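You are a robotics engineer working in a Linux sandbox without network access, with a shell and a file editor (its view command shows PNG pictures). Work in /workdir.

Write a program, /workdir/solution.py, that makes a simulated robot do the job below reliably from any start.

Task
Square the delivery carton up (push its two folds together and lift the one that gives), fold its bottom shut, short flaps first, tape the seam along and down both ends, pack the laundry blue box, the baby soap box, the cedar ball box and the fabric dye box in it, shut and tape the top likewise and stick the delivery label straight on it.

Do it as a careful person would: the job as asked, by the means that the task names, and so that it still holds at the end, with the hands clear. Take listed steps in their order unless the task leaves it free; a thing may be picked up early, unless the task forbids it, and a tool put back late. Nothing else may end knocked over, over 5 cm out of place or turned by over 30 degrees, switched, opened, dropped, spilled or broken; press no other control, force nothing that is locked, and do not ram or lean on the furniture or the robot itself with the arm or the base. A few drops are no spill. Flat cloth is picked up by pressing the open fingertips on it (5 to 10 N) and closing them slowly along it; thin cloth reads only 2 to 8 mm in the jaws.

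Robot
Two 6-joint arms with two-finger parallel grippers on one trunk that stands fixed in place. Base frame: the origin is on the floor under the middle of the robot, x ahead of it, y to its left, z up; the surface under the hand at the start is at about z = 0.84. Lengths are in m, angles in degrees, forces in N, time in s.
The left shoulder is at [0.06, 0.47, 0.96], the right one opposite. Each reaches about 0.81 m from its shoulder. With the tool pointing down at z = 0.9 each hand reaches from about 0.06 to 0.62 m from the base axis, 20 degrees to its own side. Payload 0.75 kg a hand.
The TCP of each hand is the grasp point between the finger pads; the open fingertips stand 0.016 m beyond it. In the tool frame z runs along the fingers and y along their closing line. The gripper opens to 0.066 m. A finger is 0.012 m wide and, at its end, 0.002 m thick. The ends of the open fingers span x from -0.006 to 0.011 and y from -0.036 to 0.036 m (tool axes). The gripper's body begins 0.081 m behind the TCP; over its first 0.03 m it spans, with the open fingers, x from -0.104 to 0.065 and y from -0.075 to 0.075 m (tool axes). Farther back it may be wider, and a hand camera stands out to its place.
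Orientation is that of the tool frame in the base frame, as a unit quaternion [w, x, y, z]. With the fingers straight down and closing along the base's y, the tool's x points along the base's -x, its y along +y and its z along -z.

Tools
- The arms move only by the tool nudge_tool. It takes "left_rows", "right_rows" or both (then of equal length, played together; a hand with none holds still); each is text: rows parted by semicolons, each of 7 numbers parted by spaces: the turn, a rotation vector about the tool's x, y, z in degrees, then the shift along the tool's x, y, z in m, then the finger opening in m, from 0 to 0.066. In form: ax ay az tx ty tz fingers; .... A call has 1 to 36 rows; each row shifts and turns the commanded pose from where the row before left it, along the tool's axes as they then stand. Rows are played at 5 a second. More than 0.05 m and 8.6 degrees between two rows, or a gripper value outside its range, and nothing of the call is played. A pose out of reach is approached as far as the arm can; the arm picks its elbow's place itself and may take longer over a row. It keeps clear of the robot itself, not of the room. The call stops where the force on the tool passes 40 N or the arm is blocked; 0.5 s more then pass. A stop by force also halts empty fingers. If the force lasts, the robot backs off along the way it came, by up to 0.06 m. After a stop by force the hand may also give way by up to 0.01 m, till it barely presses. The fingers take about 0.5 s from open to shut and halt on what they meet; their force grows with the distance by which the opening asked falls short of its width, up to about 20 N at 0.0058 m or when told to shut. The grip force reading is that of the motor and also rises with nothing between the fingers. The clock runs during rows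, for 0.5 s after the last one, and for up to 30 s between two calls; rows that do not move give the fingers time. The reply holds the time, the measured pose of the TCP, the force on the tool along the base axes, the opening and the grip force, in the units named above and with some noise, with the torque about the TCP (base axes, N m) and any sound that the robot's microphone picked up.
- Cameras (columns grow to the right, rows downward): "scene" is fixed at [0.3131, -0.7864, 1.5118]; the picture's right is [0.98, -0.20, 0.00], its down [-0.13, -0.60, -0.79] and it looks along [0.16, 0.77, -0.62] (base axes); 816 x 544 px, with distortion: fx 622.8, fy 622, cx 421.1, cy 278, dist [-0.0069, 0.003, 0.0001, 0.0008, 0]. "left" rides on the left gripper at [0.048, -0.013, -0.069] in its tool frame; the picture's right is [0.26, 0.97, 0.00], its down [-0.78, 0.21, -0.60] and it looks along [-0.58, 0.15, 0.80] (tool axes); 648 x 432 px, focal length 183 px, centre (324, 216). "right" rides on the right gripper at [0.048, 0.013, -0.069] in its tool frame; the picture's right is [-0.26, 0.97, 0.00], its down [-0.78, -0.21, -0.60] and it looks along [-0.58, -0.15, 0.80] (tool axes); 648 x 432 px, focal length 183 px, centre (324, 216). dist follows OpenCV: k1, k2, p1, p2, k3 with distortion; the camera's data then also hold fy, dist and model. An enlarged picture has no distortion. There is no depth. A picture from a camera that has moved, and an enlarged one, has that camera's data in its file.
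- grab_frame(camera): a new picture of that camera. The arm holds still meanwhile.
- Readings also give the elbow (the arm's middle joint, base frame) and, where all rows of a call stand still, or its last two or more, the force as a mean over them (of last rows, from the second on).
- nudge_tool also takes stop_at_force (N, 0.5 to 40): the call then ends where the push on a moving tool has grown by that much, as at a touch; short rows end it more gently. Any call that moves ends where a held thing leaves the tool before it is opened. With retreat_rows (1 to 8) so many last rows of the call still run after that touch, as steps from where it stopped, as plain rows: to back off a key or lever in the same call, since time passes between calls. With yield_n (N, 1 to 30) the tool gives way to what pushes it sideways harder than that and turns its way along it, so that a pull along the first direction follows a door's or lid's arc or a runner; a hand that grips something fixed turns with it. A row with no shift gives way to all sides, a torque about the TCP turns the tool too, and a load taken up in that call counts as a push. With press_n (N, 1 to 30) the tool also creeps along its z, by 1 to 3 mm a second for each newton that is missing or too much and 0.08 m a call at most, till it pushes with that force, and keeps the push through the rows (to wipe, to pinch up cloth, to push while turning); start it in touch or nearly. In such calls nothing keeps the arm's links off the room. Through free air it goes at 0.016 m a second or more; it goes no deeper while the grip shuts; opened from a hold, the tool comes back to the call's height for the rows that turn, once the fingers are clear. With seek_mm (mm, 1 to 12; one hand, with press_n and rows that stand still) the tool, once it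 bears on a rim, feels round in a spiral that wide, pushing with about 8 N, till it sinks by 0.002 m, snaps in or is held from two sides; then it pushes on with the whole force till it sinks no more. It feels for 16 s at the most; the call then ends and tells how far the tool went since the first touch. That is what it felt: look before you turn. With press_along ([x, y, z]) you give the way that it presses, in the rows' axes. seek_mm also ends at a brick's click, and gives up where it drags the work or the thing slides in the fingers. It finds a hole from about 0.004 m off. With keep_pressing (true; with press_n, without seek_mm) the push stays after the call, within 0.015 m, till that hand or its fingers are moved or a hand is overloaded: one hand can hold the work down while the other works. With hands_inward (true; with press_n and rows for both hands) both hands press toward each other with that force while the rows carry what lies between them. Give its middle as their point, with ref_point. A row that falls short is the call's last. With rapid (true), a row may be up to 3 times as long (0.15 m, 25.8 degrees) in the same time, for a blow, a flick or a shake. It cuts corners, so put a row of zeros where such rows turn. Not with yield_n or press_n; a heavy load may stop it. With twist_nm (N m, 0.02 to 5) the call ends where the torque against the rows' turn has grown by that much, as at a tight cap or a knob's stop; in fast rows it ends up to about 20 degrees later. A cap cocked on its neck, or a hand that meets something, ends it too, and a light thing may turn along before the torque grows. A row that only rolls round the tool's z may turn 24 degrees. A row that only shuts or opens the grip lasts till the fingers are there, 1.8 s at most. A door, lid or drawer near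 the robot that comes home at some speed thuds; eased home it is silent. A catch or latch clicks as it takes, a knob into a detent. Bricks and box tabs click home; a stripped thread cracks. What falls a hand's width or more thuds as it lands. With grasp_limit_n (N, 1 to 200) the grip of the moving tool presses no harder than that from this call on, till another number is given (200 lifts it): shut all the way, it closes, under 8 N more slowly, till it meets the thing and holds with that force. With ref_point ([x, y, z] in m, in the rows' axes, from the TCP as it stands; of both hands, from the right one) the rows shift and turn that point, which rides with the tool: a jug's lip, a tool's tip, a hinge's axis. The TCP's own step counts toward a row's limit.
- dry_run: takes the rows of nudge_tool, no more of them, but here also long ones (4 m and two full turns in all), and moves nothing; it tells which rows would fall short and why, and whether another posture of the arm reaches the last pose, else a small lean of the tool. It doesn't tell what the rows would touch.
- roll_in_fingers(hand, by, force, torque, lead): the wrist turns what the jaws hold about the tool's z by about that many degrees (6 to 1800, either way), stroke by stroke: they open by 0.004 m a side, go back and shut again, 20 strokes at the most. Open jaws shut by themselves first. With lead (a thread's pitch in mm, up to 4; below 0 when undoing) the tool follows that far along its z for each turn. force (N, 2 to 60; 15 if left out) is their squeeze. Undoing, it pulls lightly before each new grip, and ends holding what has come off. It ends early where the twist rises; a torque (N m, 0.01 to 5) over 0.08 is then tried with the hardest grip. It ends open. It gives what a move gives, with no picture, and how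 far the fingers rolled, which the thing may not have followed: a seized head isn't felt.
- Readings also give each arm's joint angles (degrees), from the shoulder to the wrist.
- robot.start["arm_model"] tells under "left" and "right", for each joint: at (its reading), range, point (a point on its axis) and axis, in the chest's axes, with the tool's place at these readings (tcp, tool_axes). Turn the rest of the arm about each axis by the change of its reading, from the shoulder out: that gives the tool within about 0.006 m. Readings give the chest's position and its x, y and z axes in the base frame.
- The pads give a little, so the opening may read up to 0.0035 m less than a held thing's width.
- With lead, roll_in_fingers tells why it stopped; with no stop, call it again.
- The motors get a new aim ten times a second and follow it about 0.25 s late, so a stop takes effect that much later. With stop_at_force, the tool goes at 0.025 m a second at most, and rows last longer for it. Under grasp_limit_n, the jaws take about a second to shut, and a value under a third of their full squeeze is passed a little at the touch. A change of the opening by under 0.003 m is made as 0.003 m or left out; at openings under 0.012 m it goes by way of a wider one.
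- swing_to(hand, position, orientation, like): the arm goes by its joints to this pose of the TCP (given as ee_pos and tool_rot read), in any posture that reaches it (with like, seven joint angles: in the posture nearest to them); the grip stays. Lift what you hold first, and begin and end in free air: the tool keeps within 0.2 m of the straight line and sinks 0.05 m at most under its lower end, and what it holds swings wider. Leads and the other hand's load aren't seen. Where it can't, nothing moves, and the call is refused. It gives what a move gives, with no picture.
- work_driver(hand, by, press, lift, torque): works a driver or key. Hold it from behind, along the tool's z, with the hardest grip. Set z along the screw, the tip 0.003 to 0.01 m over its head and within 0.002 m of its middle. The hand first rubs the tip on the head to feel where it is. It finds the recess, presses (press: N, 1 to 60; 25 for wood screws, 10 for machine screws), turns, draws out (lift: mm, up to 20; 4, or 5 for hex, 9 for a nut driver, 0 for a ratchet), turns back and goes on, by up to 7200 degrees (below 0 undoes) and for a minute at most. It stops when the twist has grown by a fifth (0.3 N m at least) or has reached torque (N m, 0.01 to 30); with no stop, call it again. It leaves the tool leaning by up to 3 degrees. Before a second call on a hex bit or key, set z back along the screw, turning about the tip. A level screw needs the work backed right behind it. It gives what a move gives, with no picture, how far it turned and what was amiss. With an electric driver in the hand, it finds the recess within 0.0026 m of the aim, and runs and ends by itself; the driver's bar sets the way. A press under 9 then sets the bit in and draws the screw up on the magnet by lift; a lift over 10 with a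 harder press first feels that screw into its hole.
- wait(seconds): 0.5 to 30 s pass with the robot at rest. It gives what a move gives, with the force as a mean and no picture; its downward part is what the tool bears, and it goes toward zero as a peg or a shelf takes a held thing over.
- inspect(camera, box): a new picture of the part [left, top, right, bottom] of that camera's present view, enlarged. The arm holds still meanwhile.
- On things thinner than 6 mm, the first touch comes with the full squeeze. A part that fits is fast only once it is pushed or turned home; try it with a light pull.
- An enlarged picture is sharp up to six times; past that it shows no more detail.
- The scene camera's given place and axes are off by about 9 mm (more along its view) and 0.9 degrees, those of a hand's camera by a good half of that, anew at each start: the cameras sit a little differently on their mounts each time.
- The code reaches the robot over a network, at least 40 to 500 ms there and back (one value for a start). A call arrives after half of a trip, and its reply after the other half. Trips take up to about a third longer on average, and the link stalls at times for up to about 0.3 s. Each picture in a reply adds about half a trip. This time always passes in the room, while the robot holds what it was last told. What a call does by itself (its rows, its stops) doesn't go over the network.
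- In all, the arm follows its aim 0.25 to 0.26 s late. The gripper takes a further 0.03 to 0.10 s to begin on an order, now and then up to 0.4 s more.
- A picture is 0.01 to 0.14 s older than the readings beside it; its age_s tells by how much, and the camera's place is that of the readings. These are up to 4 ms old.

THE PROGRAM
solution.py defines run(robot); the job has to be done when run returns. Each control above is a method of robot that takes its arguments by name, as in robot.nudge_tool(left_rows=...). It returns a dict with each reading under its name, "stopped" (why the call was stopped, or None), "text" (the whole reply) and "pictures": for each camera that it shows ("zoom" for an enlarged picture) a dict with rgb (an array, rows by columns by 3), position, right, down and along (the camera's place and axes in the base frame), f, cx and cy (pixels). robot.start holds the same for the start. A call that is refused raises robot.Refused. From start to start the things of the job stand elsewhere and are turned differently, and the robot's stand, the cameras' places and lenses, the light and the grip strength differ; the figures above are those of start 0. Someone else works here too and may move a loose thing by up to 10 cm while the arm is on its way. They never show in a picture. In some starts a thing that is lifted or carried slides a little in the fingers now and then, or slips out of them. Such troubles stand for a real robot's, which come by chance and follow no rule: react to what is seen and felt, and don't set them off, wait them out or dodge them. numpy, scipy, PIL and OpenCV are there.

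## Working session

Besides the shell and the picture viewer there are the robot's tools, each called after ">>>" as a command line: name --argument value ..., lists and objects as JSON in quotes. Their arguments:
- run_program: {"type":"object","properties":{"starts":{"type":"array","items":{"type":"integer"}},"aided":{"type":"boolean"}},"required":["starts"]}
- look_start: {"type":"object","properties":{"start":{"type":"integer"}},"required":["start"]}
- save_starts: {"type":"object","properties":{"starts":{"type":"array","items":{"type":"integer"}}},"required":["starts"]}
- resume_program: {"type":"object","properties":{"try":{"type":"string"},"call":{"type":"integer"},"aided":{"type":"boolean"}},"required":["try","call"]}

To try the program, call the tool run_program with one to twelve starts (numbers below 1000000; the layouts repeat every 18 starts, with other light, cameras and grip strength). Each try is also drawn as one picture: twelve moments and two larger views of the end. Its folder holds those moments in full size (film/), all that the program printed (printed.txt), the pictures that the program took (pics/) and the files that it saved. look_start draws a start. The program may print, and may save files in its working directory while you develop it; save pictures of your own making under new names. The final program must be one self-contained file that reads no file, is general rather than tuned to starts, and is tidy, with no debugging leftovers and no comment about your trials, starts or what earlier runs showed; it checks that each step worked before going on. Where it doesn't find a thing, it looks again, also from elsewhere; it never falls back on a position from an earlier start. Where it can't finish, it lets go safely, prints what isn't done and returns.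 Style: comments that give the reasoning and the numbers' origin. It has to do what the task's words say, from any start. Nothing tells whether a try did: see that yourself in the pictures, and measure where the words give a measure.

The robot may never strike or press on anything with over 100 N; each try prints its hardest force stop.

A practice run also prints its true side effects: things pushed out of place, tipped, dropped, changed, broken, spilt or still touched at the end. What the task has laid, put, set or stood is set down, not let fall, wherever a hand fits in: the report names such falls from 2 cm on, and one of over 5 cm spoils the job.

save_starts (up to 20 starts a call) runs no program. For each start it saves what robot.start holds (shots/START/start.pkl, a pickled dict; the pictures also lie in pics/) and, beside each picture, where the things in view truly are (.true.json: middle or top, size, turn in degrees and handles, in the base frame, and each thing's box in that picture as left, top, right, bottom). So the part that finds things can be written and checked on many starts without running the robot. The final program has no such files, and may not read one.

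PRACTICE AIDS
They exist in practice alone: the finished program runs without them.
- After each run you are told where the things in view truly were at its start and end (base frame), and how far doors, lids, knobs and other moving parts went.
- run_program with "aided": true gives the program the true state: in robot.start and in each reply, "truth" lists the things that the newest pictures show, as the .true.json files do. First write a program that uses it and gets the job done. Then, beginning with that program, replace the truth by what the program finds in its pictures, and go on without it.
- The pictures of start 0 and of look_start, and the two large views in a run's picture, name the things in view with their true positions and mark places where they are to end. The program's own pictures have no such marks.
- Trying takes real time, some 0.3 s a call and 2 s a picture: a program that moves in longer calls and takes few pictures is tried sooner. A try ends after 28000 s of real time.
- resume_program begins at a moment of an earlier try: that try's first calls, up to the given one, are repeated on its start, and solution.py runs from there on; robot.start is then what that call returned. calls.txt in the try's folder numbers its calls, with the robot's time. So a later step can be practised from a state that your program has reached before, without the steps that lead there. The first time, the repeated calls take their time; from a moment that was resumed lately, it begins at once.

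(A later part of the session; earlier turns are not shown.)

```bash
cd /workdir; cat src/c_things.py src/d_ways.py src/e_see.py
```

```text
from b_arm import *
# ---------------------------------------------------------------- the things

TABLE = 0.84
CARD = 0.0035
LONG, WIDE, FLAP = 0.22, 0.15, 0.076  # the carton inside, and the length of its flaps
HINGE = (0.0505, 0.0467)  # the long and the short flaps' creases, from the middle of the walls
END, SIDE, LID = LONG / 2 + CARD, WIDE / 2 + CARD, HINGE[0] + CARD / 2  # half the shut carton's outside
BOTTOM, TOP = 0, 1
FAR, RIGHT, NEAR, LEFT = range(4)  # the walls, as the carton stands before the robot


class Carton:
    """Four walls and eight flaps. Its axes: x along the seam, z from bottom to top, from the middle of the walls.

    Walls count round from the one that starts on the table. `shear` is 2 degrees flat and 90 square;
    a flap is at 0 in line with its wall and at 90 shut."""

    name, colours, holder = 'carton', ['card', 'tape'], None

    def __init__(self, pose, shear=2.0, flaps=None):
        self.pose, self.shear = pose, shear
        self.flaps = np.zeros((2, 4)) if flaps is None else np.array(flaps, float)

    def walls(self):
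        """Per wall: the middle of its card, its direction, its outward normal and its length."""
        side = vec(-cosd(self.shear), sind(self.shear), 0) * WIDE
        corners = [LONG / 2 * X - side / 2, -LONG / 2 * X - side / 2, -LONG / 2 * X + side / 2, LONG / 2 * X + side / 2]
        for a, b in zip(corners, corners[1:] + corners[:1]):
            along = unit(b - a)
            out = vec(-along[1], along[0], 0)
            yield (a + b) / 2 + out * CARD / 2, along, out, norm(b - a)

    def blocks(self):
        """Per wall three blocks: the wall, its bottom flap and its top flap."""
        parts = []
        for i, (middle, along, out, length) in enumerate(self.walls()):
            parts.append(block(middle, (length, CARD, 2 * HINGE[i % 2]), np.column_stack([along, out, Z])))
            for end, up in ((BOTTOM, -Z), (TOP, Z)):
                c, s = cosd(self.flaps[end, i]), sind(self.flaps[end, i])
                parts.append(block(middle + up * HINGE[i % 2] + (up * c - out * s) * FLAP / 2,
                                   (length - 2 * CARD, CARD, FLAP),
                                   np.column_stack([along, out * c + up * s, up * c - out * s])))
        return self.pose(np.array(parts))

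    def flap(self, wall, angle):
        """The axes of an upper flap at that angle: along its crease, out to its edge, out of its outer face."""
        middle, along, out, _ = list(self.walls())[wall]
        c, s = cosd(angle), sind(angle)
        return self.pose * Pose(middle + Z * HINGE[wall % 2], np.column_stack([along, Z * c - out * s, out * c + Z * s]))

    def touch(self, wall, angle, along, radius, R, opening, face=1):
        """The tool's pose with the fingers just touching an upper flap, on its outer (1) or inner (-1) face."""
        flap = self.flap(wall, angle)
        pose = tip(flap((along, radius, 0)), R)
        points = (flap.inv() * pose)(finger_points(opening, 5))
        over = (np.abs(points[:, 0]) < (LONG, WIDE)[wall % 2] / 2 - CARD) & (np.abs(points[:, 1] - FLAP / 2) < FLAP / 2)
        return pose + flap.R[:, 2] * face * (CARD / 2 - (points[over, 2] * face).min())

    @property
    def lies(self):
        return abs(self.pose.R[2, 2]) < 0.5

    @property
    def seam(self):
        return heading(self.pose.R[:, 0])


LYING = np.column_stack([Y, Z, X])  # the lying carton's axes in those of its place


def lying(place, shear):
    """The carton lying on its long wall. `place` is the middle of that wall's underside; its x points to the top."""
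    return Carton(place * Pose((0, -cosd(shear) * WIDE / 2, CARD + sind(shear) * WIDE / 2), LYING), shear)


def place_of(carton):
    return carton.pose * lying(Pose(), carton.shear).pose.inv()


# The tape gun's axes: x from the handle to the nose, y toward the roll, from the middle of its outline.
ROLLER, ROLLER_RADIUS = vec(0.141, -0.0495, 0), 0.0125
ROLL, ROLL_RADIUS = vec(0.035, 0.0085, 0), 0.054
HANDLE = vec(-0.072, -0.0165, 0)  # where it is held
GUN_BLOCKS = np.array([span((-0.153, -0.02), (-0.028, -0.005), (-0.015, 0.015)),
                       span((-0.019, 0.089), (-0.046, 0.063), (-0.03, 0.03)),
                       span((0.089, 0.154), (-0.062, -0.01), (-0.03, 0.03))])
# What shows red or orange of it: the handle, and the roll as a prism of 20 sides.
GUN_SHAPE = np.array([span((-0.153, -0.029), (-0.0275, -0.0055), (-0.015, 0.015))]
                     + [block(ROLL, (1.99 * ROLL_RADIUS, 0.315 * ROLL_RADIUS, 0.048), rot_z(a)) for a in range(0, 180, 18)])
BOARD = 0.011  # the boards' thickness
LABEL = vec(0.114, 0.076, 0.0004)
FEEDER = vec(0.118, 0.12, 0.075)
GOODS = (('laundry blue box', 'blue', (0.07, 0.042, 0.036)), ('baby soap box', 'pink', (0.08, 0.046, 0.034)),
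         ('cedar ball box', 'green', (0.074, 0.044, 0.038)), ('fabric dye box', 'purple', (0.066, 0.04, 0.032)))


class Thing:
    """A rigid thing: a cuboid of that size with x along its length, unless its parts are given."""

    def __init__(self, name, colours, size, parts=None, shape=None):
        self.name, self.colours, self.size = name, colours, vec(*size)
        self.parts = block((0, 0, 0), size)[None] if parts is None else parts
        self.shape = self.parts if shape is None else shape  # the parts that have its colours
        self.pose = self.holder = self.in_hand = None

    def blocks(self):
        return (self.holder.pose * self.in_hand if self.holder else self.pose)(self.parts)
from c_things import *
# ---------------------------------------------------------------- ways through the room


def gap_to(arm, q, blocks, held=()):
    """How near the arm, and the points it holds (tool axes), come to any of the blocks."""
    joints, tool = arm.frames(q)
    elbow, wrist = joints[2][0], joints[4][0]
    near = blocks[distances(np.array([tool.p, wrist, (elbow + wrist) / 2]), blocks).min(1) < (0.35 if len(held) else 0.2)]
    if not len(near):
        return 0.06
    hand = arm.points(tool) if not len(held) else np.concatenate([arm.points(tool), tool(held)])
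    # The forearm and the wrist count as a chain of balls.
    chain = np.concatenate([np.linspace(elbow, wrist, 9), np.linspace(wrist, tool.ahead(-0.13).p, 3)])
    radius = np.r_[[0.05], [0.035] * 5, [0.05] * 4, 0.04, 0.035]
    return min(distances(hand, near).min(), (distances(chain, near) - radius).min(), 0.06)


def find_way(arm, start, end, blocks, held=(), clear=0.025):
    """Joint postures from start to end, such that the straight joint moves between them are free."""
    ends = [(q, arm.forward(q), min(clear, gap_to(arm, q, blocks, held) - 0.003)) for q in (start, end)]
    farthest = max([REACH] + [arm.stretch(pose) + 0.002 for _, pose, _ in ends])
    reach = vec(0.6, 0.6, 0.45, 0.2, 0.22, 0.11) * math.pi / 180  # how far a degree of each joint moves the hand

    def free(a, b):
        count = 2 + int(np.abs(a - b) @ reach / 0.02)
        for k in sorted(range(1, count), key=lambda k: -(k & -k)):
            q = a + (b - a) * k / count
            need = min([clear] + [gap + 0.15 * (np.abs(q - at) @ reach) for at, _, gap in ends])
            if gap_to(arm, q, blocks, held) < need:
                return False
        # swing_to refuses a way that strays 0.2 m from the straight line or sinks 0.05 m under its ends.
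        p, r = arm.forward(a).p, arm.forward(b).p
        between = [(k, arm.forward(a + (b - a) * k).p) for k in (0.25, 0.5, 0.75)]
        return all(norm(m - p - (r - p) * k) < 0.17 and m[2] > min(p[2], r[2]) - 0.035 for k, m in between)

    if free(start, end):
        return [end]
    # Postures drawn back and up from each end, then ever more scattered ones, are tried as stations.
    random = np.random.default_rng(0)
    trees = [[(start, [])], [(end, [])]]
    for attempt in range(400):
        side = attempt % 2
        root, path = trees[side][random.integers(len(trees[side])) if attempt > 12 else 0]
        pose = arm.forward(root)
        if attempt < 12:
            back, up = ((0.06, 0.06), (0, 0.1), (0.1, 0), (0.1, 0.15), (0, 0.22), (0.2, 0.2))[attempt // 2]
            q = arm.posture(pose.ahead(-back) + up * Z, root)
        else:
            q = arm.posture(pose + random.normal(0, 0.07, 3) + 0.05 * Z, root)
            if q is not None and attempt % 4 > 1:
                q = q + (trees[1 - side][0][0] - q) * vec(1, 0, 0, 1, 1, 1) * random.random(6)
        if (q is None or len(path) > 2 or arm.stretch(arm.forward(q)) > farthest
                or gap_to(arm, q, blocks, held) < clear or not free(root, q)):
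            continue
        trees[side].append((q, path + [q]))
        for other, rest in sorted(trees[1 - side], key=lambda node: len(node[1]))[:8]:
            if free(q, other):
                first, second = (path + [q], rest) if side == 0 else (rest, path + [q])
                return first + second[::-1] + [end]
    return None


def travel(rig, arm, pose, blocks, like=None, held=()):
    """Bring the hand to a pose in free air, round the blocks and the other arm."""
    other = rig.arms[arm is rig.left]
    blocks = np.concatenate([blocks, other.solid(other.q)])
    postures = arm.postures(pose, 2.0)
    if like is not None:
        postures = sorted(postures, key=lambda q: np.abs(q - like).sum())[:1]
    for end in sorted(postures, key=lambda q: np.abs(q - arm.q).sum()):
        way = find_way(arm, arm.q, end, blocks, held)
        if way:
            for q in way:
                rig.swing(arm, q)
            return
    raise Trouble(f'the {arm.name} hand has no free way to {pose.p.round(3)}')
from d_ways import *
# ---------------------------------------------------------------- pictures

# Colours as log(red/green) and log(blue/green), measured in pictures: the ends of the stretch that each takes up from
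# light to shade, and how far it scatters. Then its least and most brightness; the table's white reads 180 to 255.
COLOURS = {
    'card': ((0.11, -0.22), (0.2, -0.33), 0.085, 22, 240),
    'tan': ((0.12, -0.25), (0.12, -0.25), 0.14, 60, 240),  # card, before a camera's cast is known
    'tape': ((0.29, -0.47), (0.43, -0.95), 0.12, 20, 240),
    'red': ((0.55, 0.02), (1.25, -0.12), 0.17, 20, 240),
    'blue': ((-0.33, 0.45), (-0.9, 0.85), 0.17, 20, 240),
    'pink': ((0.22, 0.16), (0.7, 0.42), 0.1, 30, 255),
    'green': ((-0.3, -0.25), (-0.8, -0.8), 0.15, 20, 240),
    'purple': ((0.17, 0.38), (0.45, 0.85), 0.12, 20, 255),
    'grey': ((-0.1, 0.09), (-0.12, 0.13), 0.075, 40, 150),
    'white': ((-0.02, 0.01), (-0.02, 0.02), 0.09, 140, 300),
    'dark': ((0, 0), (0, 0), 1.0, 1, 70),
}
CARD_TINT = vec(0.125, 0, -0.24)  # how card reads in a camera without a cast


def likeness(rgb, names):
    """From 0 to 1: how much colours look like one of those named."""
    log = np.log(rgb + 4)
    chroma, bright = log[..., ::2] - log[..., 1:2], rgb.mean(-1)
    best = 0
    for name in names:
        start, end, scatter, darkest, brightest = COLOURS[name]
        way = vec(*end) - start
        off = chroma - start
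        off = off - np.clip(off @ way / (way @ way + 1e-9), 0, 1)[..., None] * way
        lit = np.clip((bright / darkest - 0.8) / 0.3, 0, 1) * np.clip((1.1 - bright / brightest) / 0.2, 0, 1)
        best = np.maximum(best, lit / (1 + ((off * off).sum(-1) / scatter ** 2) ** 2))
    return best


def nudged(change, about):
    """The small motion given as a shift in mm and a turn in degrees about a point."""
    return Pose(change[:3] / 1000).turned(change[3:], about + change[:3] / 1000) if change.any() else Pose()


class View:
    """A picture, where its camera truly was, and what of the robot stood in its way."""

    def __init__(self, picture, rig, camera):
        self.camera, self.arm = camera, {arm.name: arm for arm in rig.arms}.get(camera)
        self.rig, self.states = rig, {arm: (arm.read, arm.opening) for arm in rig.arms}
        self.told = Pose(picture['position'], np.column_stack([picture[key] for key in ('right', 'down', 'along')]))
        if self.arm:
            self.told = self.arm.forward(self.arm.read, self.arm.drawn).inv() * self.told
        self.focal = vec(picture['f'], picture.get('fy', picture['f']))
        self.centre, self.lens = vec(picture['cx'], picture['cy']) - 0.5, picture.get('dist')
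        self.raw = cv2.GaussianBlur(picture['rgb'].astype(np.float32), (0, 0), 0.7)
        self.size = vec(*self.raw.shape[1::-1])
        self.update()

    def placed(self, mount, error=None, base=None):
        """The camera's pose, if it sits off by `mount`, its arm's readings lack `error` and the arm stands at `base`."""
        pose = nudged(mount, self.told.p) * self.told
        return self.arm.forward(self.states[self.arm][0] + error, base) * pose if self.arm else pose

    def update(self):
        """Work out colours, pose and hidden parts from the calibration as it now stands."""
        self.rgb = self.raw * np.float32(self.rig.tints[self.camera])
        self.pose = self.placed(self.arm.mount, self.arm.error) if self.arm else self.placed(self.rig.mount)
        self.hidden = np.concatenate([arm.solid(read + arm.error, opening)[-6 if arm is self.arm else 0:]
                                      for arm, (read, opening) in self.states.items()])

    def pixels(self, points, pose=None):
        pose = pose or self.pose
        seen = (points - pose.p) @ pose.R
        flat = seen[..., :2] / np.maximum(seen[..., 2:], 1e-3)
        if self.lens is not None:
            (k1, k2, p1, p2, k3), r = self.lens, np.minimum((flat * flat).sum(-1, keepdims=True), 2)
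            flat = flat * (1 + r * (k1 + r * (k2 + r * k3)) + 2 * (flat @ vec(p2, p1))[..., None]) + r * vec(p2, p1)
        return self.centre + self.focal * flat

    def inside(self, pixels):
        return ((pixels > 3) & (pixels < self.size - 4)).all(-1)

    def sees(self, points, blocks=()):
        hidden = np.concatenate([self.hidden, blocks]) if len(blocks) else self.hidden
        return self.inside(self.pixels(points)) & ~ray_hits(self.pose.p, points, hidden, 0.99)

    def sample(self, pixels, image=None):
        flat = pixels.reshape(-1, pixels.shape[-2], 2).astype(np.float32)
        values = cv2.remap(self.rgb if image is None else image, flat, None, cv2.INTER_LINEAR, borderMode=cv2.BORDER_REPLICATE)
        return values.reshape(pixels.shape[:-1] + values.shape[2:])


class Outline:
    """Points along the outline of some blocks as a camera sees it, each with the way out of it in the picture."""

    def __init__(self, view, blocks, others=(), step=0.008):
        ends = np.array([(8 * i + a, 8 * i + b) for i in range(len(blocks)) for a, b in EDGES])
        corners = blocks.reshape(-1, 3)
        counts = (np.linalg.norm(corners[ends[:, 0]] - corners[ends[:, 1]], axis=1) / step + 0.3).astype(int)
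        self.ends = np.repeat(ends, counts, 0)
        self.share = np.concatenate([(np.arange(n) + 0.5) / n for n in counts if n])[:, None]
        points, along = self.on(blocks), corners[self.ends[:, 1]] - corners[self.ends[:, 0]]
        eye = view.pose.p
        out = np.cross(along, points - eye)
        out /= np.linalg.norm(out, axis=1, keepdims=True) + 1e-12
        inward = ray_hits(eye, points + out * 0.0003, blocks)
        keep = inward != ray_hits(eye, points - out * 0.0003, blocks)
        out[inward] *= -1
        keep[keep] = ~ray_hits(eye, (points + out * 0.006)[keep], blocks)
        self.whole = keep.sum()
        for margin in (-0.003, 0.003):
            keep[keep] = view.sees((points + out * margin)[keep], others)
        self.view, self.ends, self.share, self.points, self.out = view, self.ends[keep], self.share[keep], points[keep], out[keep]
        at = view.pixels(self.points)
        normal = (view.pixels(self.points + along[keep] * 0.001) - at)[:, ::-1] * (1, -1)
        normal /= np.linalg.norm(normal, axis=1, keepdims=True) + 1e-12
        across = ((view.pixels(self.points + self.out * 0.001) - at) * normal).sum(1)
        self.at, self.normal, self.scale = at, normal * np.sign(across)[:, None], np.abs(across) + 1e-3  # px a mm

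    def on(self, blocks):
        corners = blocks.reshape(-1, 3)
        return corners[self.ends[:, 0]] * (1 - self.share) + corners[self.ends[:, 1]] * self.share

    def match(self, colours, reach):
        """Look up to `reach` mm across the outline for where the colour ends. Sets `edge` and `found`."""
        if not len(self.at):
            self.edge, self.found = self.at, np.zeros(0, bool)
            return self
        limit = np.clip(reach * self.scale, 2, 40)[:, None]
        steps = np.arange(-math.ceil(limit.max()) - 4, math.ceil(limit.max()) + 4.1, 0.5)
        line = self.at[:, None] + self.normal[:, None] * steps[:, None]
        rgb = sum(self.view.sample(line + (self.normal[:, ::-1] * (k, -k))[:, None]) for k in (-1.5, 0, 1.5)) / 3
        like = gaussian_filter1d(likeness(rgb, colours), 1.5, axis=1)
        drop = like[:, 4:-12] - like[:, 12:-4]
        best = (drop * (1 - 0.3 * np.abs(steps[8:-8]) / limit) * (np.abs(steps[8:-8]) <= limit)).argmax(1)
        rows = np.arange(len(best))
        # The edge itself is where the colour is halfway between those on either side.
        near = rgb[rows[:, None], best[:, None] + np.arange(3, 14)]
        change = near[:, :2].mean(1) - near[:, -2:].mean(1)
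        share = ((near - near[:, -2:].mean(1)[:, None]) * change[:, None]).sum(2) / ((change ** 2).sum(1)[:, None] + 1e-9)
        offset = steps[best + 8] - 2.75 + 0.5 * np.clip(share, 0, 1).sum(1)
        self.edge, self.found = self.at + self.normal * offset[:, None], drop[rows, best] > 0.4
        return self

    def misses(self, points, pose=None):
        """How many pixels the found edges lie outside these points."""
        return ((self.edge - self.view.pixels(points, pose)) * self.normal).sum(1)[self.found]


def solve(misses, values, spread, prior, tolerance, rounds=4):
    """Least squares that outliers pull little at. `misses` gives pixels; `spread` is how sure the prior is."""
    for _ in range(rounds):
        now = misses(values)
        slopes = np.array([(misses(values + step) - now) * 100 for step in np.diag(spread / 100)]).T
        # Neighbouring points of an outline err alike, so each counts as if it were good to 1.5 px only.
        weight = 1 / (1 + (now / tolerance) ** 2) / max(1.5, tolerance) ** 2
        firmness = slopes.T * weight @ slopes + np.eye(len(values))
        values = values - spread * np.linalg.solve(firmness, slopes.T @ (weight * now) + (values - prior) / spread)
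    return values, spread * np.sqrt(np.diag(np.linalg.inv(firmness)))


def fit(views, shape, prior, spread, colours, others=(), reaches=(14, 8, 4, 3), start=None, step=0.008):
    """Find the values for which the blocks `shape(values)` have the outline that the views show.

    Returns them, how sure each is, and the share of the visible outline that lies on an edge of the right colour."""
    count = len(prior)
    # Each camera may still be a little off: by 1 mm on a hand, and by 2.5 mm over the scene.
    spread = np.r_[spread, np.repeat([0.001 if view.arm else 0.0025 for view in views], 3)]
    prior = np.r_[prior, np.zeros(3 * len(views))]
    values = prior if start is None else np.r_[start, prior[count:]]
    for reach in reaches:
        blocks = shape(values[:count])
        outlines = [Outline(view, blocks, others, step).match(colours, reach) for view in views]

        def misses(values):
            blocks = shape(values[:count])
            return np.concatenate([outline.misses(outline.on(blocks) + shift)
                                   for outline, shift in zip(outlines, values[count:].reshape(-1, 3))])

        values, doubt = solve(misses, values, spread, prior, max(0.6, reach / 6), 3)
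    return values[:count], doubt[:count], (np.abs(misses(values)) < 1.3).sum() / max(sum(len(o.at) for o in outlines), 25)


def sweep_for(views, blocks, colours, reach, turns, others=(), step=0.008):
    """For each turn, the motion on the table that brings the blocks' outline best onto their colour; best first."""
    middle = blocks.mean((0, 1))
    line = np.arange(-round(reach / step), round(reach / step) + 1) * step
    shifts = np.array([(x, y, 0) for x in line for y in line])
    maps = [cv2.GaussianBlur(likeness(view.rgb, colours).astype(np.float32), (0, 0), 1.5) for view in views]
    found = []
    for angle in turns:
        motion, score = Pose().turned(angle * Z, middle), -0.1 * np.linalg.norm(shifts, axis=1)
        for view, image in zip(views, maps):
            outline = Outline(view, motion(blocks), others, step * 2)
            for side in (-1, 1) if len(outline.at) > 3 else ():
                at = view.pixels(outline.points + side * outline.out * step * 0.8 + shifts[:, None])
                score = score - side * (view.sample(at, image) * view.inside(at)).sum(1) / outline.whole
        found.append((score.max(), motion + shifts[score.argmax()]))
    return [motion for _, motion in sorted(found, key=lambda pair: -pair[0])]


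def spot(views, colours, corner, far_corner, height, size):
    """Where, at that height between two corners, a patch of about that size has most of the colours."""
    xs, ys = (np.arange(a, b, 0.008) for a, b in zip(corner, far_corner))
    points = np.array([(x, y, height) for x in xs for y in ys])
    total, count = 0, 1.0
    for view in views:
        seen = view.sees(points)
        total, count = total + seen * likeness(view.sample(view.pixels(points)), colours), count + seen
    score = cv2.blur((total / count).reshape(len(xs), len(ys)), (round(size / 0.008),) * 2)
    return points[score.argmax()]
```

```bash
cd /workdir; cat src/f_calibrate.py src/h_look.py
```

```text
from e_see import *
# ---------------------------------------------------------------- calibration


def on_table(values, height=TABLE):
    return Pose((values[0], values[1], height), rot_z(values[2]))


def flat_blocks(values):
    return lying(on_table(values), 2).blocks()


def tint_of(views, place):
    """The gains for red, green and blue that take a camera's cast out, judged by the flat carton at that place."""
    points = place([(x, y, 0.01) for x in np.linspace(-0.1, 0.1, 9) for y in np.linspace(-0.23, 0.08, 13)])
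    found = np.log(np.concatenate([view.sample(view.pixels(points), view.raw)[view.sees(points)] for view in views]) + 4)
    cast = np.median(found - found[:, 1:2], 0) - CARD_TINT if len(found) > 15 else 0 * X
    return np.exp(-np.clip(cast, -0.1, 0.1))


def calibrate(rig, views, place):
    """Find what the joints' readings lack and how the cameras sit, from the outline of the flat carton.

    `place` is roughly where that lies. Returns it better, and for each view the share of the outline that agrees."""
    # Per arm: the joints' zeros are off by about 2 degrees, the camera by half of the scene camera's stated 9 mm and
    # 0.9 degrees, and the foot by a few millimetres and tenths of a degree.
    spread = np.r_[np.tile([2.0] * 6 + [4.0] * 3 + [0.6] * 3 + [2.5] * 3 + [0.25] * 2, 2), [9.0] * 3, [0.9] * 3, 0.03, 0.03, 5]
    prior = values = np.r_[np.zeros(40), place]

    def settings(values):
        found = {None: (values[34:40],)}
        for arm, own in zip(rig.arms, (values[:17], values[17:34])):
            found[arm] = own[6:12], own[:6], nudged(np.r_[own[12:], 0], arm.shoulder) * arm.drawn
        return found

    def adopt(values):
        rig.mount = values[34:40]
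        for arm in rig.arms:
            arm.mount, arm.error, arm.base = settings(values)[arm]
        for camera in rig.tints:
            rig.tints[camera] = tint_of([view for view in views if view.camera == camera], on_table(values[40:]))
        for view in views:
            view.update()

    adopt(values)
    for reach in (None, 20, 10, 5, 3):
        blocks, outlines = flat_blocks(values[40:]), []
        for view in views:
            # At first a camera may be off by so much that the outline has to be searched for.
            seen = blocks if reach else sweep_for([view], blocks, ['card'], 0.064, (-8, -4, 0, 4, 8))[0](blocks)
            outlines.append(Outline(view, seen, step=0.012).match(['card', 'dark'], reach or 12))

        def misses(values):
            blocks, found = flat_blocks(values[40:]), settings(values)
            return np.concatenate([line.misses(line.on(blocks), line.view.placed(*found[line.view.arm]))
                                   for line in outlines])

        values = solve(misses, values, spread, prior, max(0.5, (reach or 36) / 6), 3)[0]
        adopt(values)
    blocks = flat_blocks(values[40:])
    return values[40:], [(np.abs(line.misses(line.on(blocks))) < 1.3).sum() / max(len(line.at), 25) for line in outlines]


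def calibration_postures(arm, target, blocks, count=9):
    """Postures as unlike each other as can be from which the hand's camera sees the target, in a handy order."""
    random, found = np.random.default_rng(0), []
    for _ in range(8000):
        R = aim(random.uniform(-130, 130), random.uniform(10, 100), random.choice([0, 0, 90, -90, 180]) + random.uniform(-30, 30))
        # A camera has a free view along the fingers and a little toward the camera block.
        sight = R @ unit(vec(-0.3, 0, 1) + random.uniform(-0.25, 0.25, 3))
        pose = Pose(target - sight * random.uniform(0.17, 0.4), R)
        if (len(found) < 200 and sight[2] < -0.5 and TABLE + 0.15 < pose.p[2] < TABLE + 0.33
                and arm.stretch(pose) < REACH - 0.01):
            found += [q for q in arm.postures(pose, 20) if 15 < q[4] < 100 and abs(q[3]) < 120
                      and gap_to(arm, q, blocks) > 0.04]
    if len(found) < 2 * count:
        raise Trouble(f'the {arm.name} hand cannot get a view of the carton')
    scaled = np.array(found) * vec(2, 2, 2, 0.7, 1, 0.7)
    apart = np.linalg.norm(scaled[:, None] - scaled, axis=2)
    chosen = [0]
    while len(chosen) < count:
        chosen.append(apart[:, chosen].min(1).argmax())
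    way = [arm.q]
    while chosen:
        chosen.sort(key=lambda index: -np.abs(found[index] - way[-1]).max())
        way.append(found[chosen.pop()])
    return way[1:]
from f_calibrate import *
# ---------------------------------------------------------------- looking

PLATFORM = span((-0.3, 0.2), (-0.7, 0.7), (0.7, 0.833))  # what the arms stand on
WORK_AREA = vec(0.47, -0.1, TABLE)  # the middle of what both hands reach; the search for the carton starts here
CAMERA = vec(0.048, 0, -0.069)  # where a hand's camera rides, but for 13 mm to the side
IN_JAWS = vec(8, 1.5, 8, 1.5, 8, 1.5)  # how a held thing may sit off, in tool axes: the jaws fix it along their line
LYING_STILL = vec(15, 15, 0.5, 0.1, 0.1, 8)  # how far a thing on the table may be from its guess: mm and degrees


class Looking:
    def blocks(self, without=None):
        """Everything that stands in the room, as far as it is known."""
        return np.concatenate([self.room, self.things(without)])

    def things(self, without=None, carried=False):
        known = [thing for thing in (self.carton, self.gun, self.label, self.feeder, *self.boards, *self.boxes)
                 if thing and thing.pose and thing is not without and (carried or not thing.holder)]
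        return np.concatenate([np.zeros((0, 8, 3))] + [thing.blocks() for thing in known])

    def travel(self, arm, pose, grip=None, like=None):
        if grip is not None and grip != arm.grip:
            self.rig.move({arm: float(grip)})
        for tries_left in (2, 1, 0):
            try:
                return travel(self.rig, arm, pose, self.blocks(), like, self.held[arm.name])
            except Stopped:
                if not tries_left:
                    raise

    def rest(self, arm):
        """Fold the arm up at its own side, out of the other one's way and of the scene camera's view."""
        q = vec(15 * arm.side, -25, 110, 0, 70, 0)
        self.travel(arm, arm.forward(q), None if arm.load else OPEN, q)

    def shot(self, camera):
        return View(self.rig.take(self.robot.grab_frame(camera=camera))['pictures'][camera], self.rig, camera)

    def watch(self, arm, point, distance, swerve=0, dip=45):
        """Take a picture of a point from about that far, from the arm's own side or `swerve` degrees round."""
        other = self.rig.arms[arm is self.left]
        blocks = np.concatenate([self.blocks(), other.solid(other.q)])
        toward = heading(point - arm.shoulder) + swerve
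        for more, steeper, round_ in itertools.product((0, 0.05, 0.1, 0.18), (0, -12, 12, -24), (0, -20, 20)):
            # The free part of the picture is centred 14 degrees off the fingers' direction.
            eye = Pose(point, aim(toward + round_, dip + steeper)).ahead(-distance - more)
            pose = eye * Pose(R=rot_y(14)) * Pose(-CAMERA)
            q = arm.posture(pose, vec(0, 0, 90, 0, 0, 0))
            if (q is not None and arm.stretch(pose) < REACH and abs(q[4]) > 10
                    and gap_to(arm, q, blocks, self.held[arm.name]) > 0.035):
                if norm(pose.p - arm.pose.p) > 0.015 or np.abs(q - arm.q).max() > 6 or arm.grip < OPEN:
                    self.travel(arm, pose, None if arm.load else OPEN, q)
                break
        return self.shot(arm.name)

    def find_flat_carton(self):
        """Find the flat carton, and calibrate the arms and the cameras on it."""
        rig = self.rig
        for swerve in (0, 25, -25):
            views = [self.watch(arm, WORK_AREA, 0.42, swerve * arm.side, 50) for arm in rig.arms] + [self.shot('scene')]
            start = vec(WORK_AREA[0], WORK_AREA[1] + WIDE / 2, 0)
            found = sweep_for(views, flat_blocks(start), ['tan'], 0.24, range(-24, 25, 8), step=0.012)[0] * on_table(start)
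            place = vec(*found.p[:2], heading(found.R[:, 0]))
            self.carton = lying(found, 2)
            views = []
            for arm, other in (rig.arms, rig.arms[::-1]):
                self.rest(other)
                if arm is self.left:
                    self.rest(arm)
                    views.append(self.shot('scene'))
                for q in calibration_postures(arm, self.carton.pose.p, self.blocks()):
                    self.travel(arm, arm.forward(q), like=q)
                    views.append(self.shot(arm.name))
            place, agreement = calibrate(rig, views, place)
            rig.take({})
            for arm in rig.arms:
                arm.q_goal, arm.goal = arm.q, arm.pose
            self.carton = lying(on_table(place), 2)
            print('calibrated', place, np.round(agreement, 2))
            if min(np.sort(agreement[1:10])[2], np.sort(agreement[10:])[2]) > 0.75:
                return views
        raise Trouble('the flat carton was not found')

    def fit_thing(self, thing, views, guess, spread=LYING_STILL, frame=Pose(), **options):
        """The pose near a guess, both in the axes of `frame`, that agrees best with the views, and how well it does."""
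        def pose(values):
            return nudged(values, guess.p) * guess

        values, _, agreement = fit(views, lambda values: (frame * pose(values))(thing.shape), np.zeros(6), spread,
                                   thing.colours, self.things(thing, True), step=min(0.008, thing.size[1] / 10), **options)
        return pose(values), agreement

    def support(self, point):
        """The height of the table, or of the board, under a point."""
        over = [board for board in self.boards if board.pose
                and (np.abs(board.pose.inv()(point)[:2]) < board.size[:2] / 2).all()]
        return TABLE + BOARD * bool(over)

    def search(self, thing, views, guess, reach, turns, enough=0.6):
        """Look for a thing on the table up to `reach` from a guess. Notes where it is, and tells if it was found."""
        pose, agreement = self.fit_thing(thing, views, guess)
        if agreement < enough + 0.2:
            for motion in sweep_for(views, guess(thing.shape), thing.colours, reach, turns, self.things(thing, True),
                                    min(0.008, thing.size[1] / 8))[:5]:
                pose, agreement = max((pose, agreement), self.fit_thing(thing, views, motion * guess), key=lambda pair: pair[1])
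                if agreement > enough + 0.25:
                    break
        self.seen(thing, views, pose, agreement)
        if agreement > enough:
            thing.pose = pose
        return agreement > enough

    def survey(self):
        """Find everything on the table."""
        views = self.find_flat_carton()
        flat = self.carton.blocks()
        (near, right, _), (far, left, _) = flat.min((0, 1)), flat.max((0, 1))
        over_table = [view for view in views if view.pose.p[0] > near]
        (self.table_edge, _), _, agreement = fit(
            over_table, lambda values: Pose((values[0], 0, TABLE), rot_z(values[1]))(span((0, 1), (-1.5, 1.5), (-0.001, 0))[None]),
            vec(near - 0.04, 0), vec(0.05, 1), ['white'], flat, (70, 25, 8, 4), step=0.02)
        print('edge', self.table_edge, agreement)
        corners = (self.table_edge, right - 0.35), (far + 0.1, left + 0.35)
        for swerve in (0, 30, -30):
            roll = spot(views, ['tape'], *corners, TABLE + 0.05, 0.1)
            goods = np.mean([spot(views, box.colours, *corners, TABLE + 0.035, 0.04) for box in self.boxes], 0)
            close = [self.watch(self.right, roll - 0.07 * X, 0.3, swerve + more, dip) for more, dip in ((0, 75), (45, 60))]
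            self.rest(self.right)
            close += [self.watch(self.left, goods + 0.02 * X, 0.3, swerve + more, dip) for more, dip in ((30, 55), (-15, 70))]
            views += close
            found = [self.gun.pose or self.search(self.gun, close[:2], Pose(vec(*(roll - ROLL)[:2], TABLE + BOARD + 0.029)), 0.04, range(-40, 41, 10))]
            for box in self.boxes:
                guess = Pose(spot(close[2:], box.colours, *corners, TABLE + BOARD + box.size[2] / 2, 0.04))
                found.append(box.pose or self.search(box, close[2:] + views[:1], guess, 0.02, range(0, 180, 15)))
            guess = Pose(spot(views, ['dark'], goods[:2] - (0, 0.15), goods[:2] + (0.3, 0.15), TABLE + BOARD + FEEDER[2] / 2, 0.1))
            found.append(self.feeder.pose or self.search(self.feeder, close[2:] + views[:1], guess, 0.05, range(-20, 21, 10), 0.35))
            top = (self.feeder.pose or guess) * Pose((-0.025, 0, FEEDER[2] / 2))
            found.append(self.label.pose or self.search(self.label, close[2:] + views[:1], top, 0.04, range(-10, 11, 5), 0.5))
            for board, middle, pair in zip(self.boards, (roll - ROLL, goods + 0.09 * X), (close[:2], close[2:])):
                found.append(board.pose or self.search(board, pair + views[:1], Pose(vec(*middle[:2], TABLE + BOARD)), 0.06, range(-20, 21, 5), 0.4))
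            if all(found):
                break
        else:
            raise Trouble('not all the things of the job were found')
        # The instruction sheet leans away behind the carton; the hands keep out of that wedge.
        self.room = np.array([PLATFORM, span((self.table_edge, 1.1), (-0.9, 0.9), (0.7, TABLE)),
                              Pose((far + 0.09, (left + right) / 2, TABLE), rot_y(30))(span((0, 0.2), (-0.25, 0.2), (0, 0.35)))])
        self.gun_home = self.gun.pose

    def see(self, thing, arm, distance=0.24, dip=65):
        """Find a thing that lies on the table anew; someone may have moved it by 0.1 m. Looks from three sides."""
        views = []
        for swerve in (0, 35, -35):
            views.append(self.watch(arm, thing.pose(thing.shape).mean((0, 1)), distance + abs(swerve) / 400, swerve, dip))
            if self.search(thing, views, thing.pose, 0.12 if swerve else 0.02, range(-45, 46, 15)):
                return
        raise Trouble(f'the {thing.name} was not found')

    def stays(self, thing, arm, within=0.004):
        """From where the hand is now, just before it takes a thing: is that still where it was seen?"""
        before = thing.pose
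        return self.search(thing, [self.shot(arm.name)], before, 0.01, (0,), 0.5) and np.abs(
            thing.pose(thing.shape) - before(thing.shape)).max() < within

    def see_held(self, thing, *cameras):
        """Measure how a thing sits in the jaws."""
        views = [self.shot(camera) for camera in cameras]
        pose, agreement = self.fit_thing(thing, views, thing.in_hand, IN_JAWS, thing.holder.pose)
        self.seen(thing, views, thing.holder.pose * pose, agreement)
        if agreement > 0.5:
            thing.in_hand = pose
        return agreement > 0.5

    def fit_carton(self, views, guess):
        taped = guess.flaps[BOTTOM].max() > 45
        place = place_of(guess) if guess.lies else guess.pose

        def model(values):
            pose = nudged(values[:6], place.p) * place
            return lying(pose, values[6]) if guess.lies else Carton(pose, values[6], [guess.flaps[BOTTOM], values[7:]])

        prior = np.r_[np.zeros(6), guess.shear, guess.flaps[TOP]]
        spread = np.r_[LYING_STILL, 0.3 if taped or guess.shear < 5 else 8, [10] * 4]
        values, _, agreement = fit(views, lambda values: model(values).blocks(), prior, spread, guess.colours,
                                   self.things(self.carton, True), (20, 10, 5, 3))
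        return model(values), agreement

    def see_carton(self):
        """Draw both hands back, and find the carton's place and its folds from them."""
        views = []
        for swerve in (0, 25, -25):
            middle = self.carton.blocks().mean((0, 1))
            views += [self.watch(arm, middle, 0.36, swerve, 45) for arm in self.rig.arms if not arm.load]
            views += [] if swerve else [self.shot('scene')]
            carton, agreement = self.fit_carton(views, self.carton)
            if agreement < 0.75:
                for motion in sweep_for(views, self.carton.blocks(), carton.colours, 0.12, range(-30, 31, 10))[:2]:
                    guess = Carton(motion * self.carton.pose, self.carton.shear, self.carton.flaps)
                    carton, agreement = max((carton, agreement), self.fit_carton(views, guess), key=lambda pair: pair[1])
            self.carton = self.seen_carton(views, carton, agreement) or self.carton
            if agreement > 0.6:
                self.carton = carton
                return
        raise Trouble('the carton was not found as it should be')

    def carry(self, arm, thing, mass):
        """Note that the hand now holds the thing."""
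        thing.holder, thing.in_hand = arm, arm.pose.inv() * thing.pose
        arm.load = (mass, thing.in_hand.p)
        self.held[arm.name] = thing.in_hand(edge_points(thing.parts, 0.03))

    def let_go(self, thing):
        arm = thing.holder
        thing.pose, thing.holder = arm.pose * thing.in_hand, None
        arm.load, self.held[arm.name] = None, ()

    def seen_carton(self, views, carton, agreement):
        pass

    def seen(self, thing, views, pose, agreement):
        pass
```

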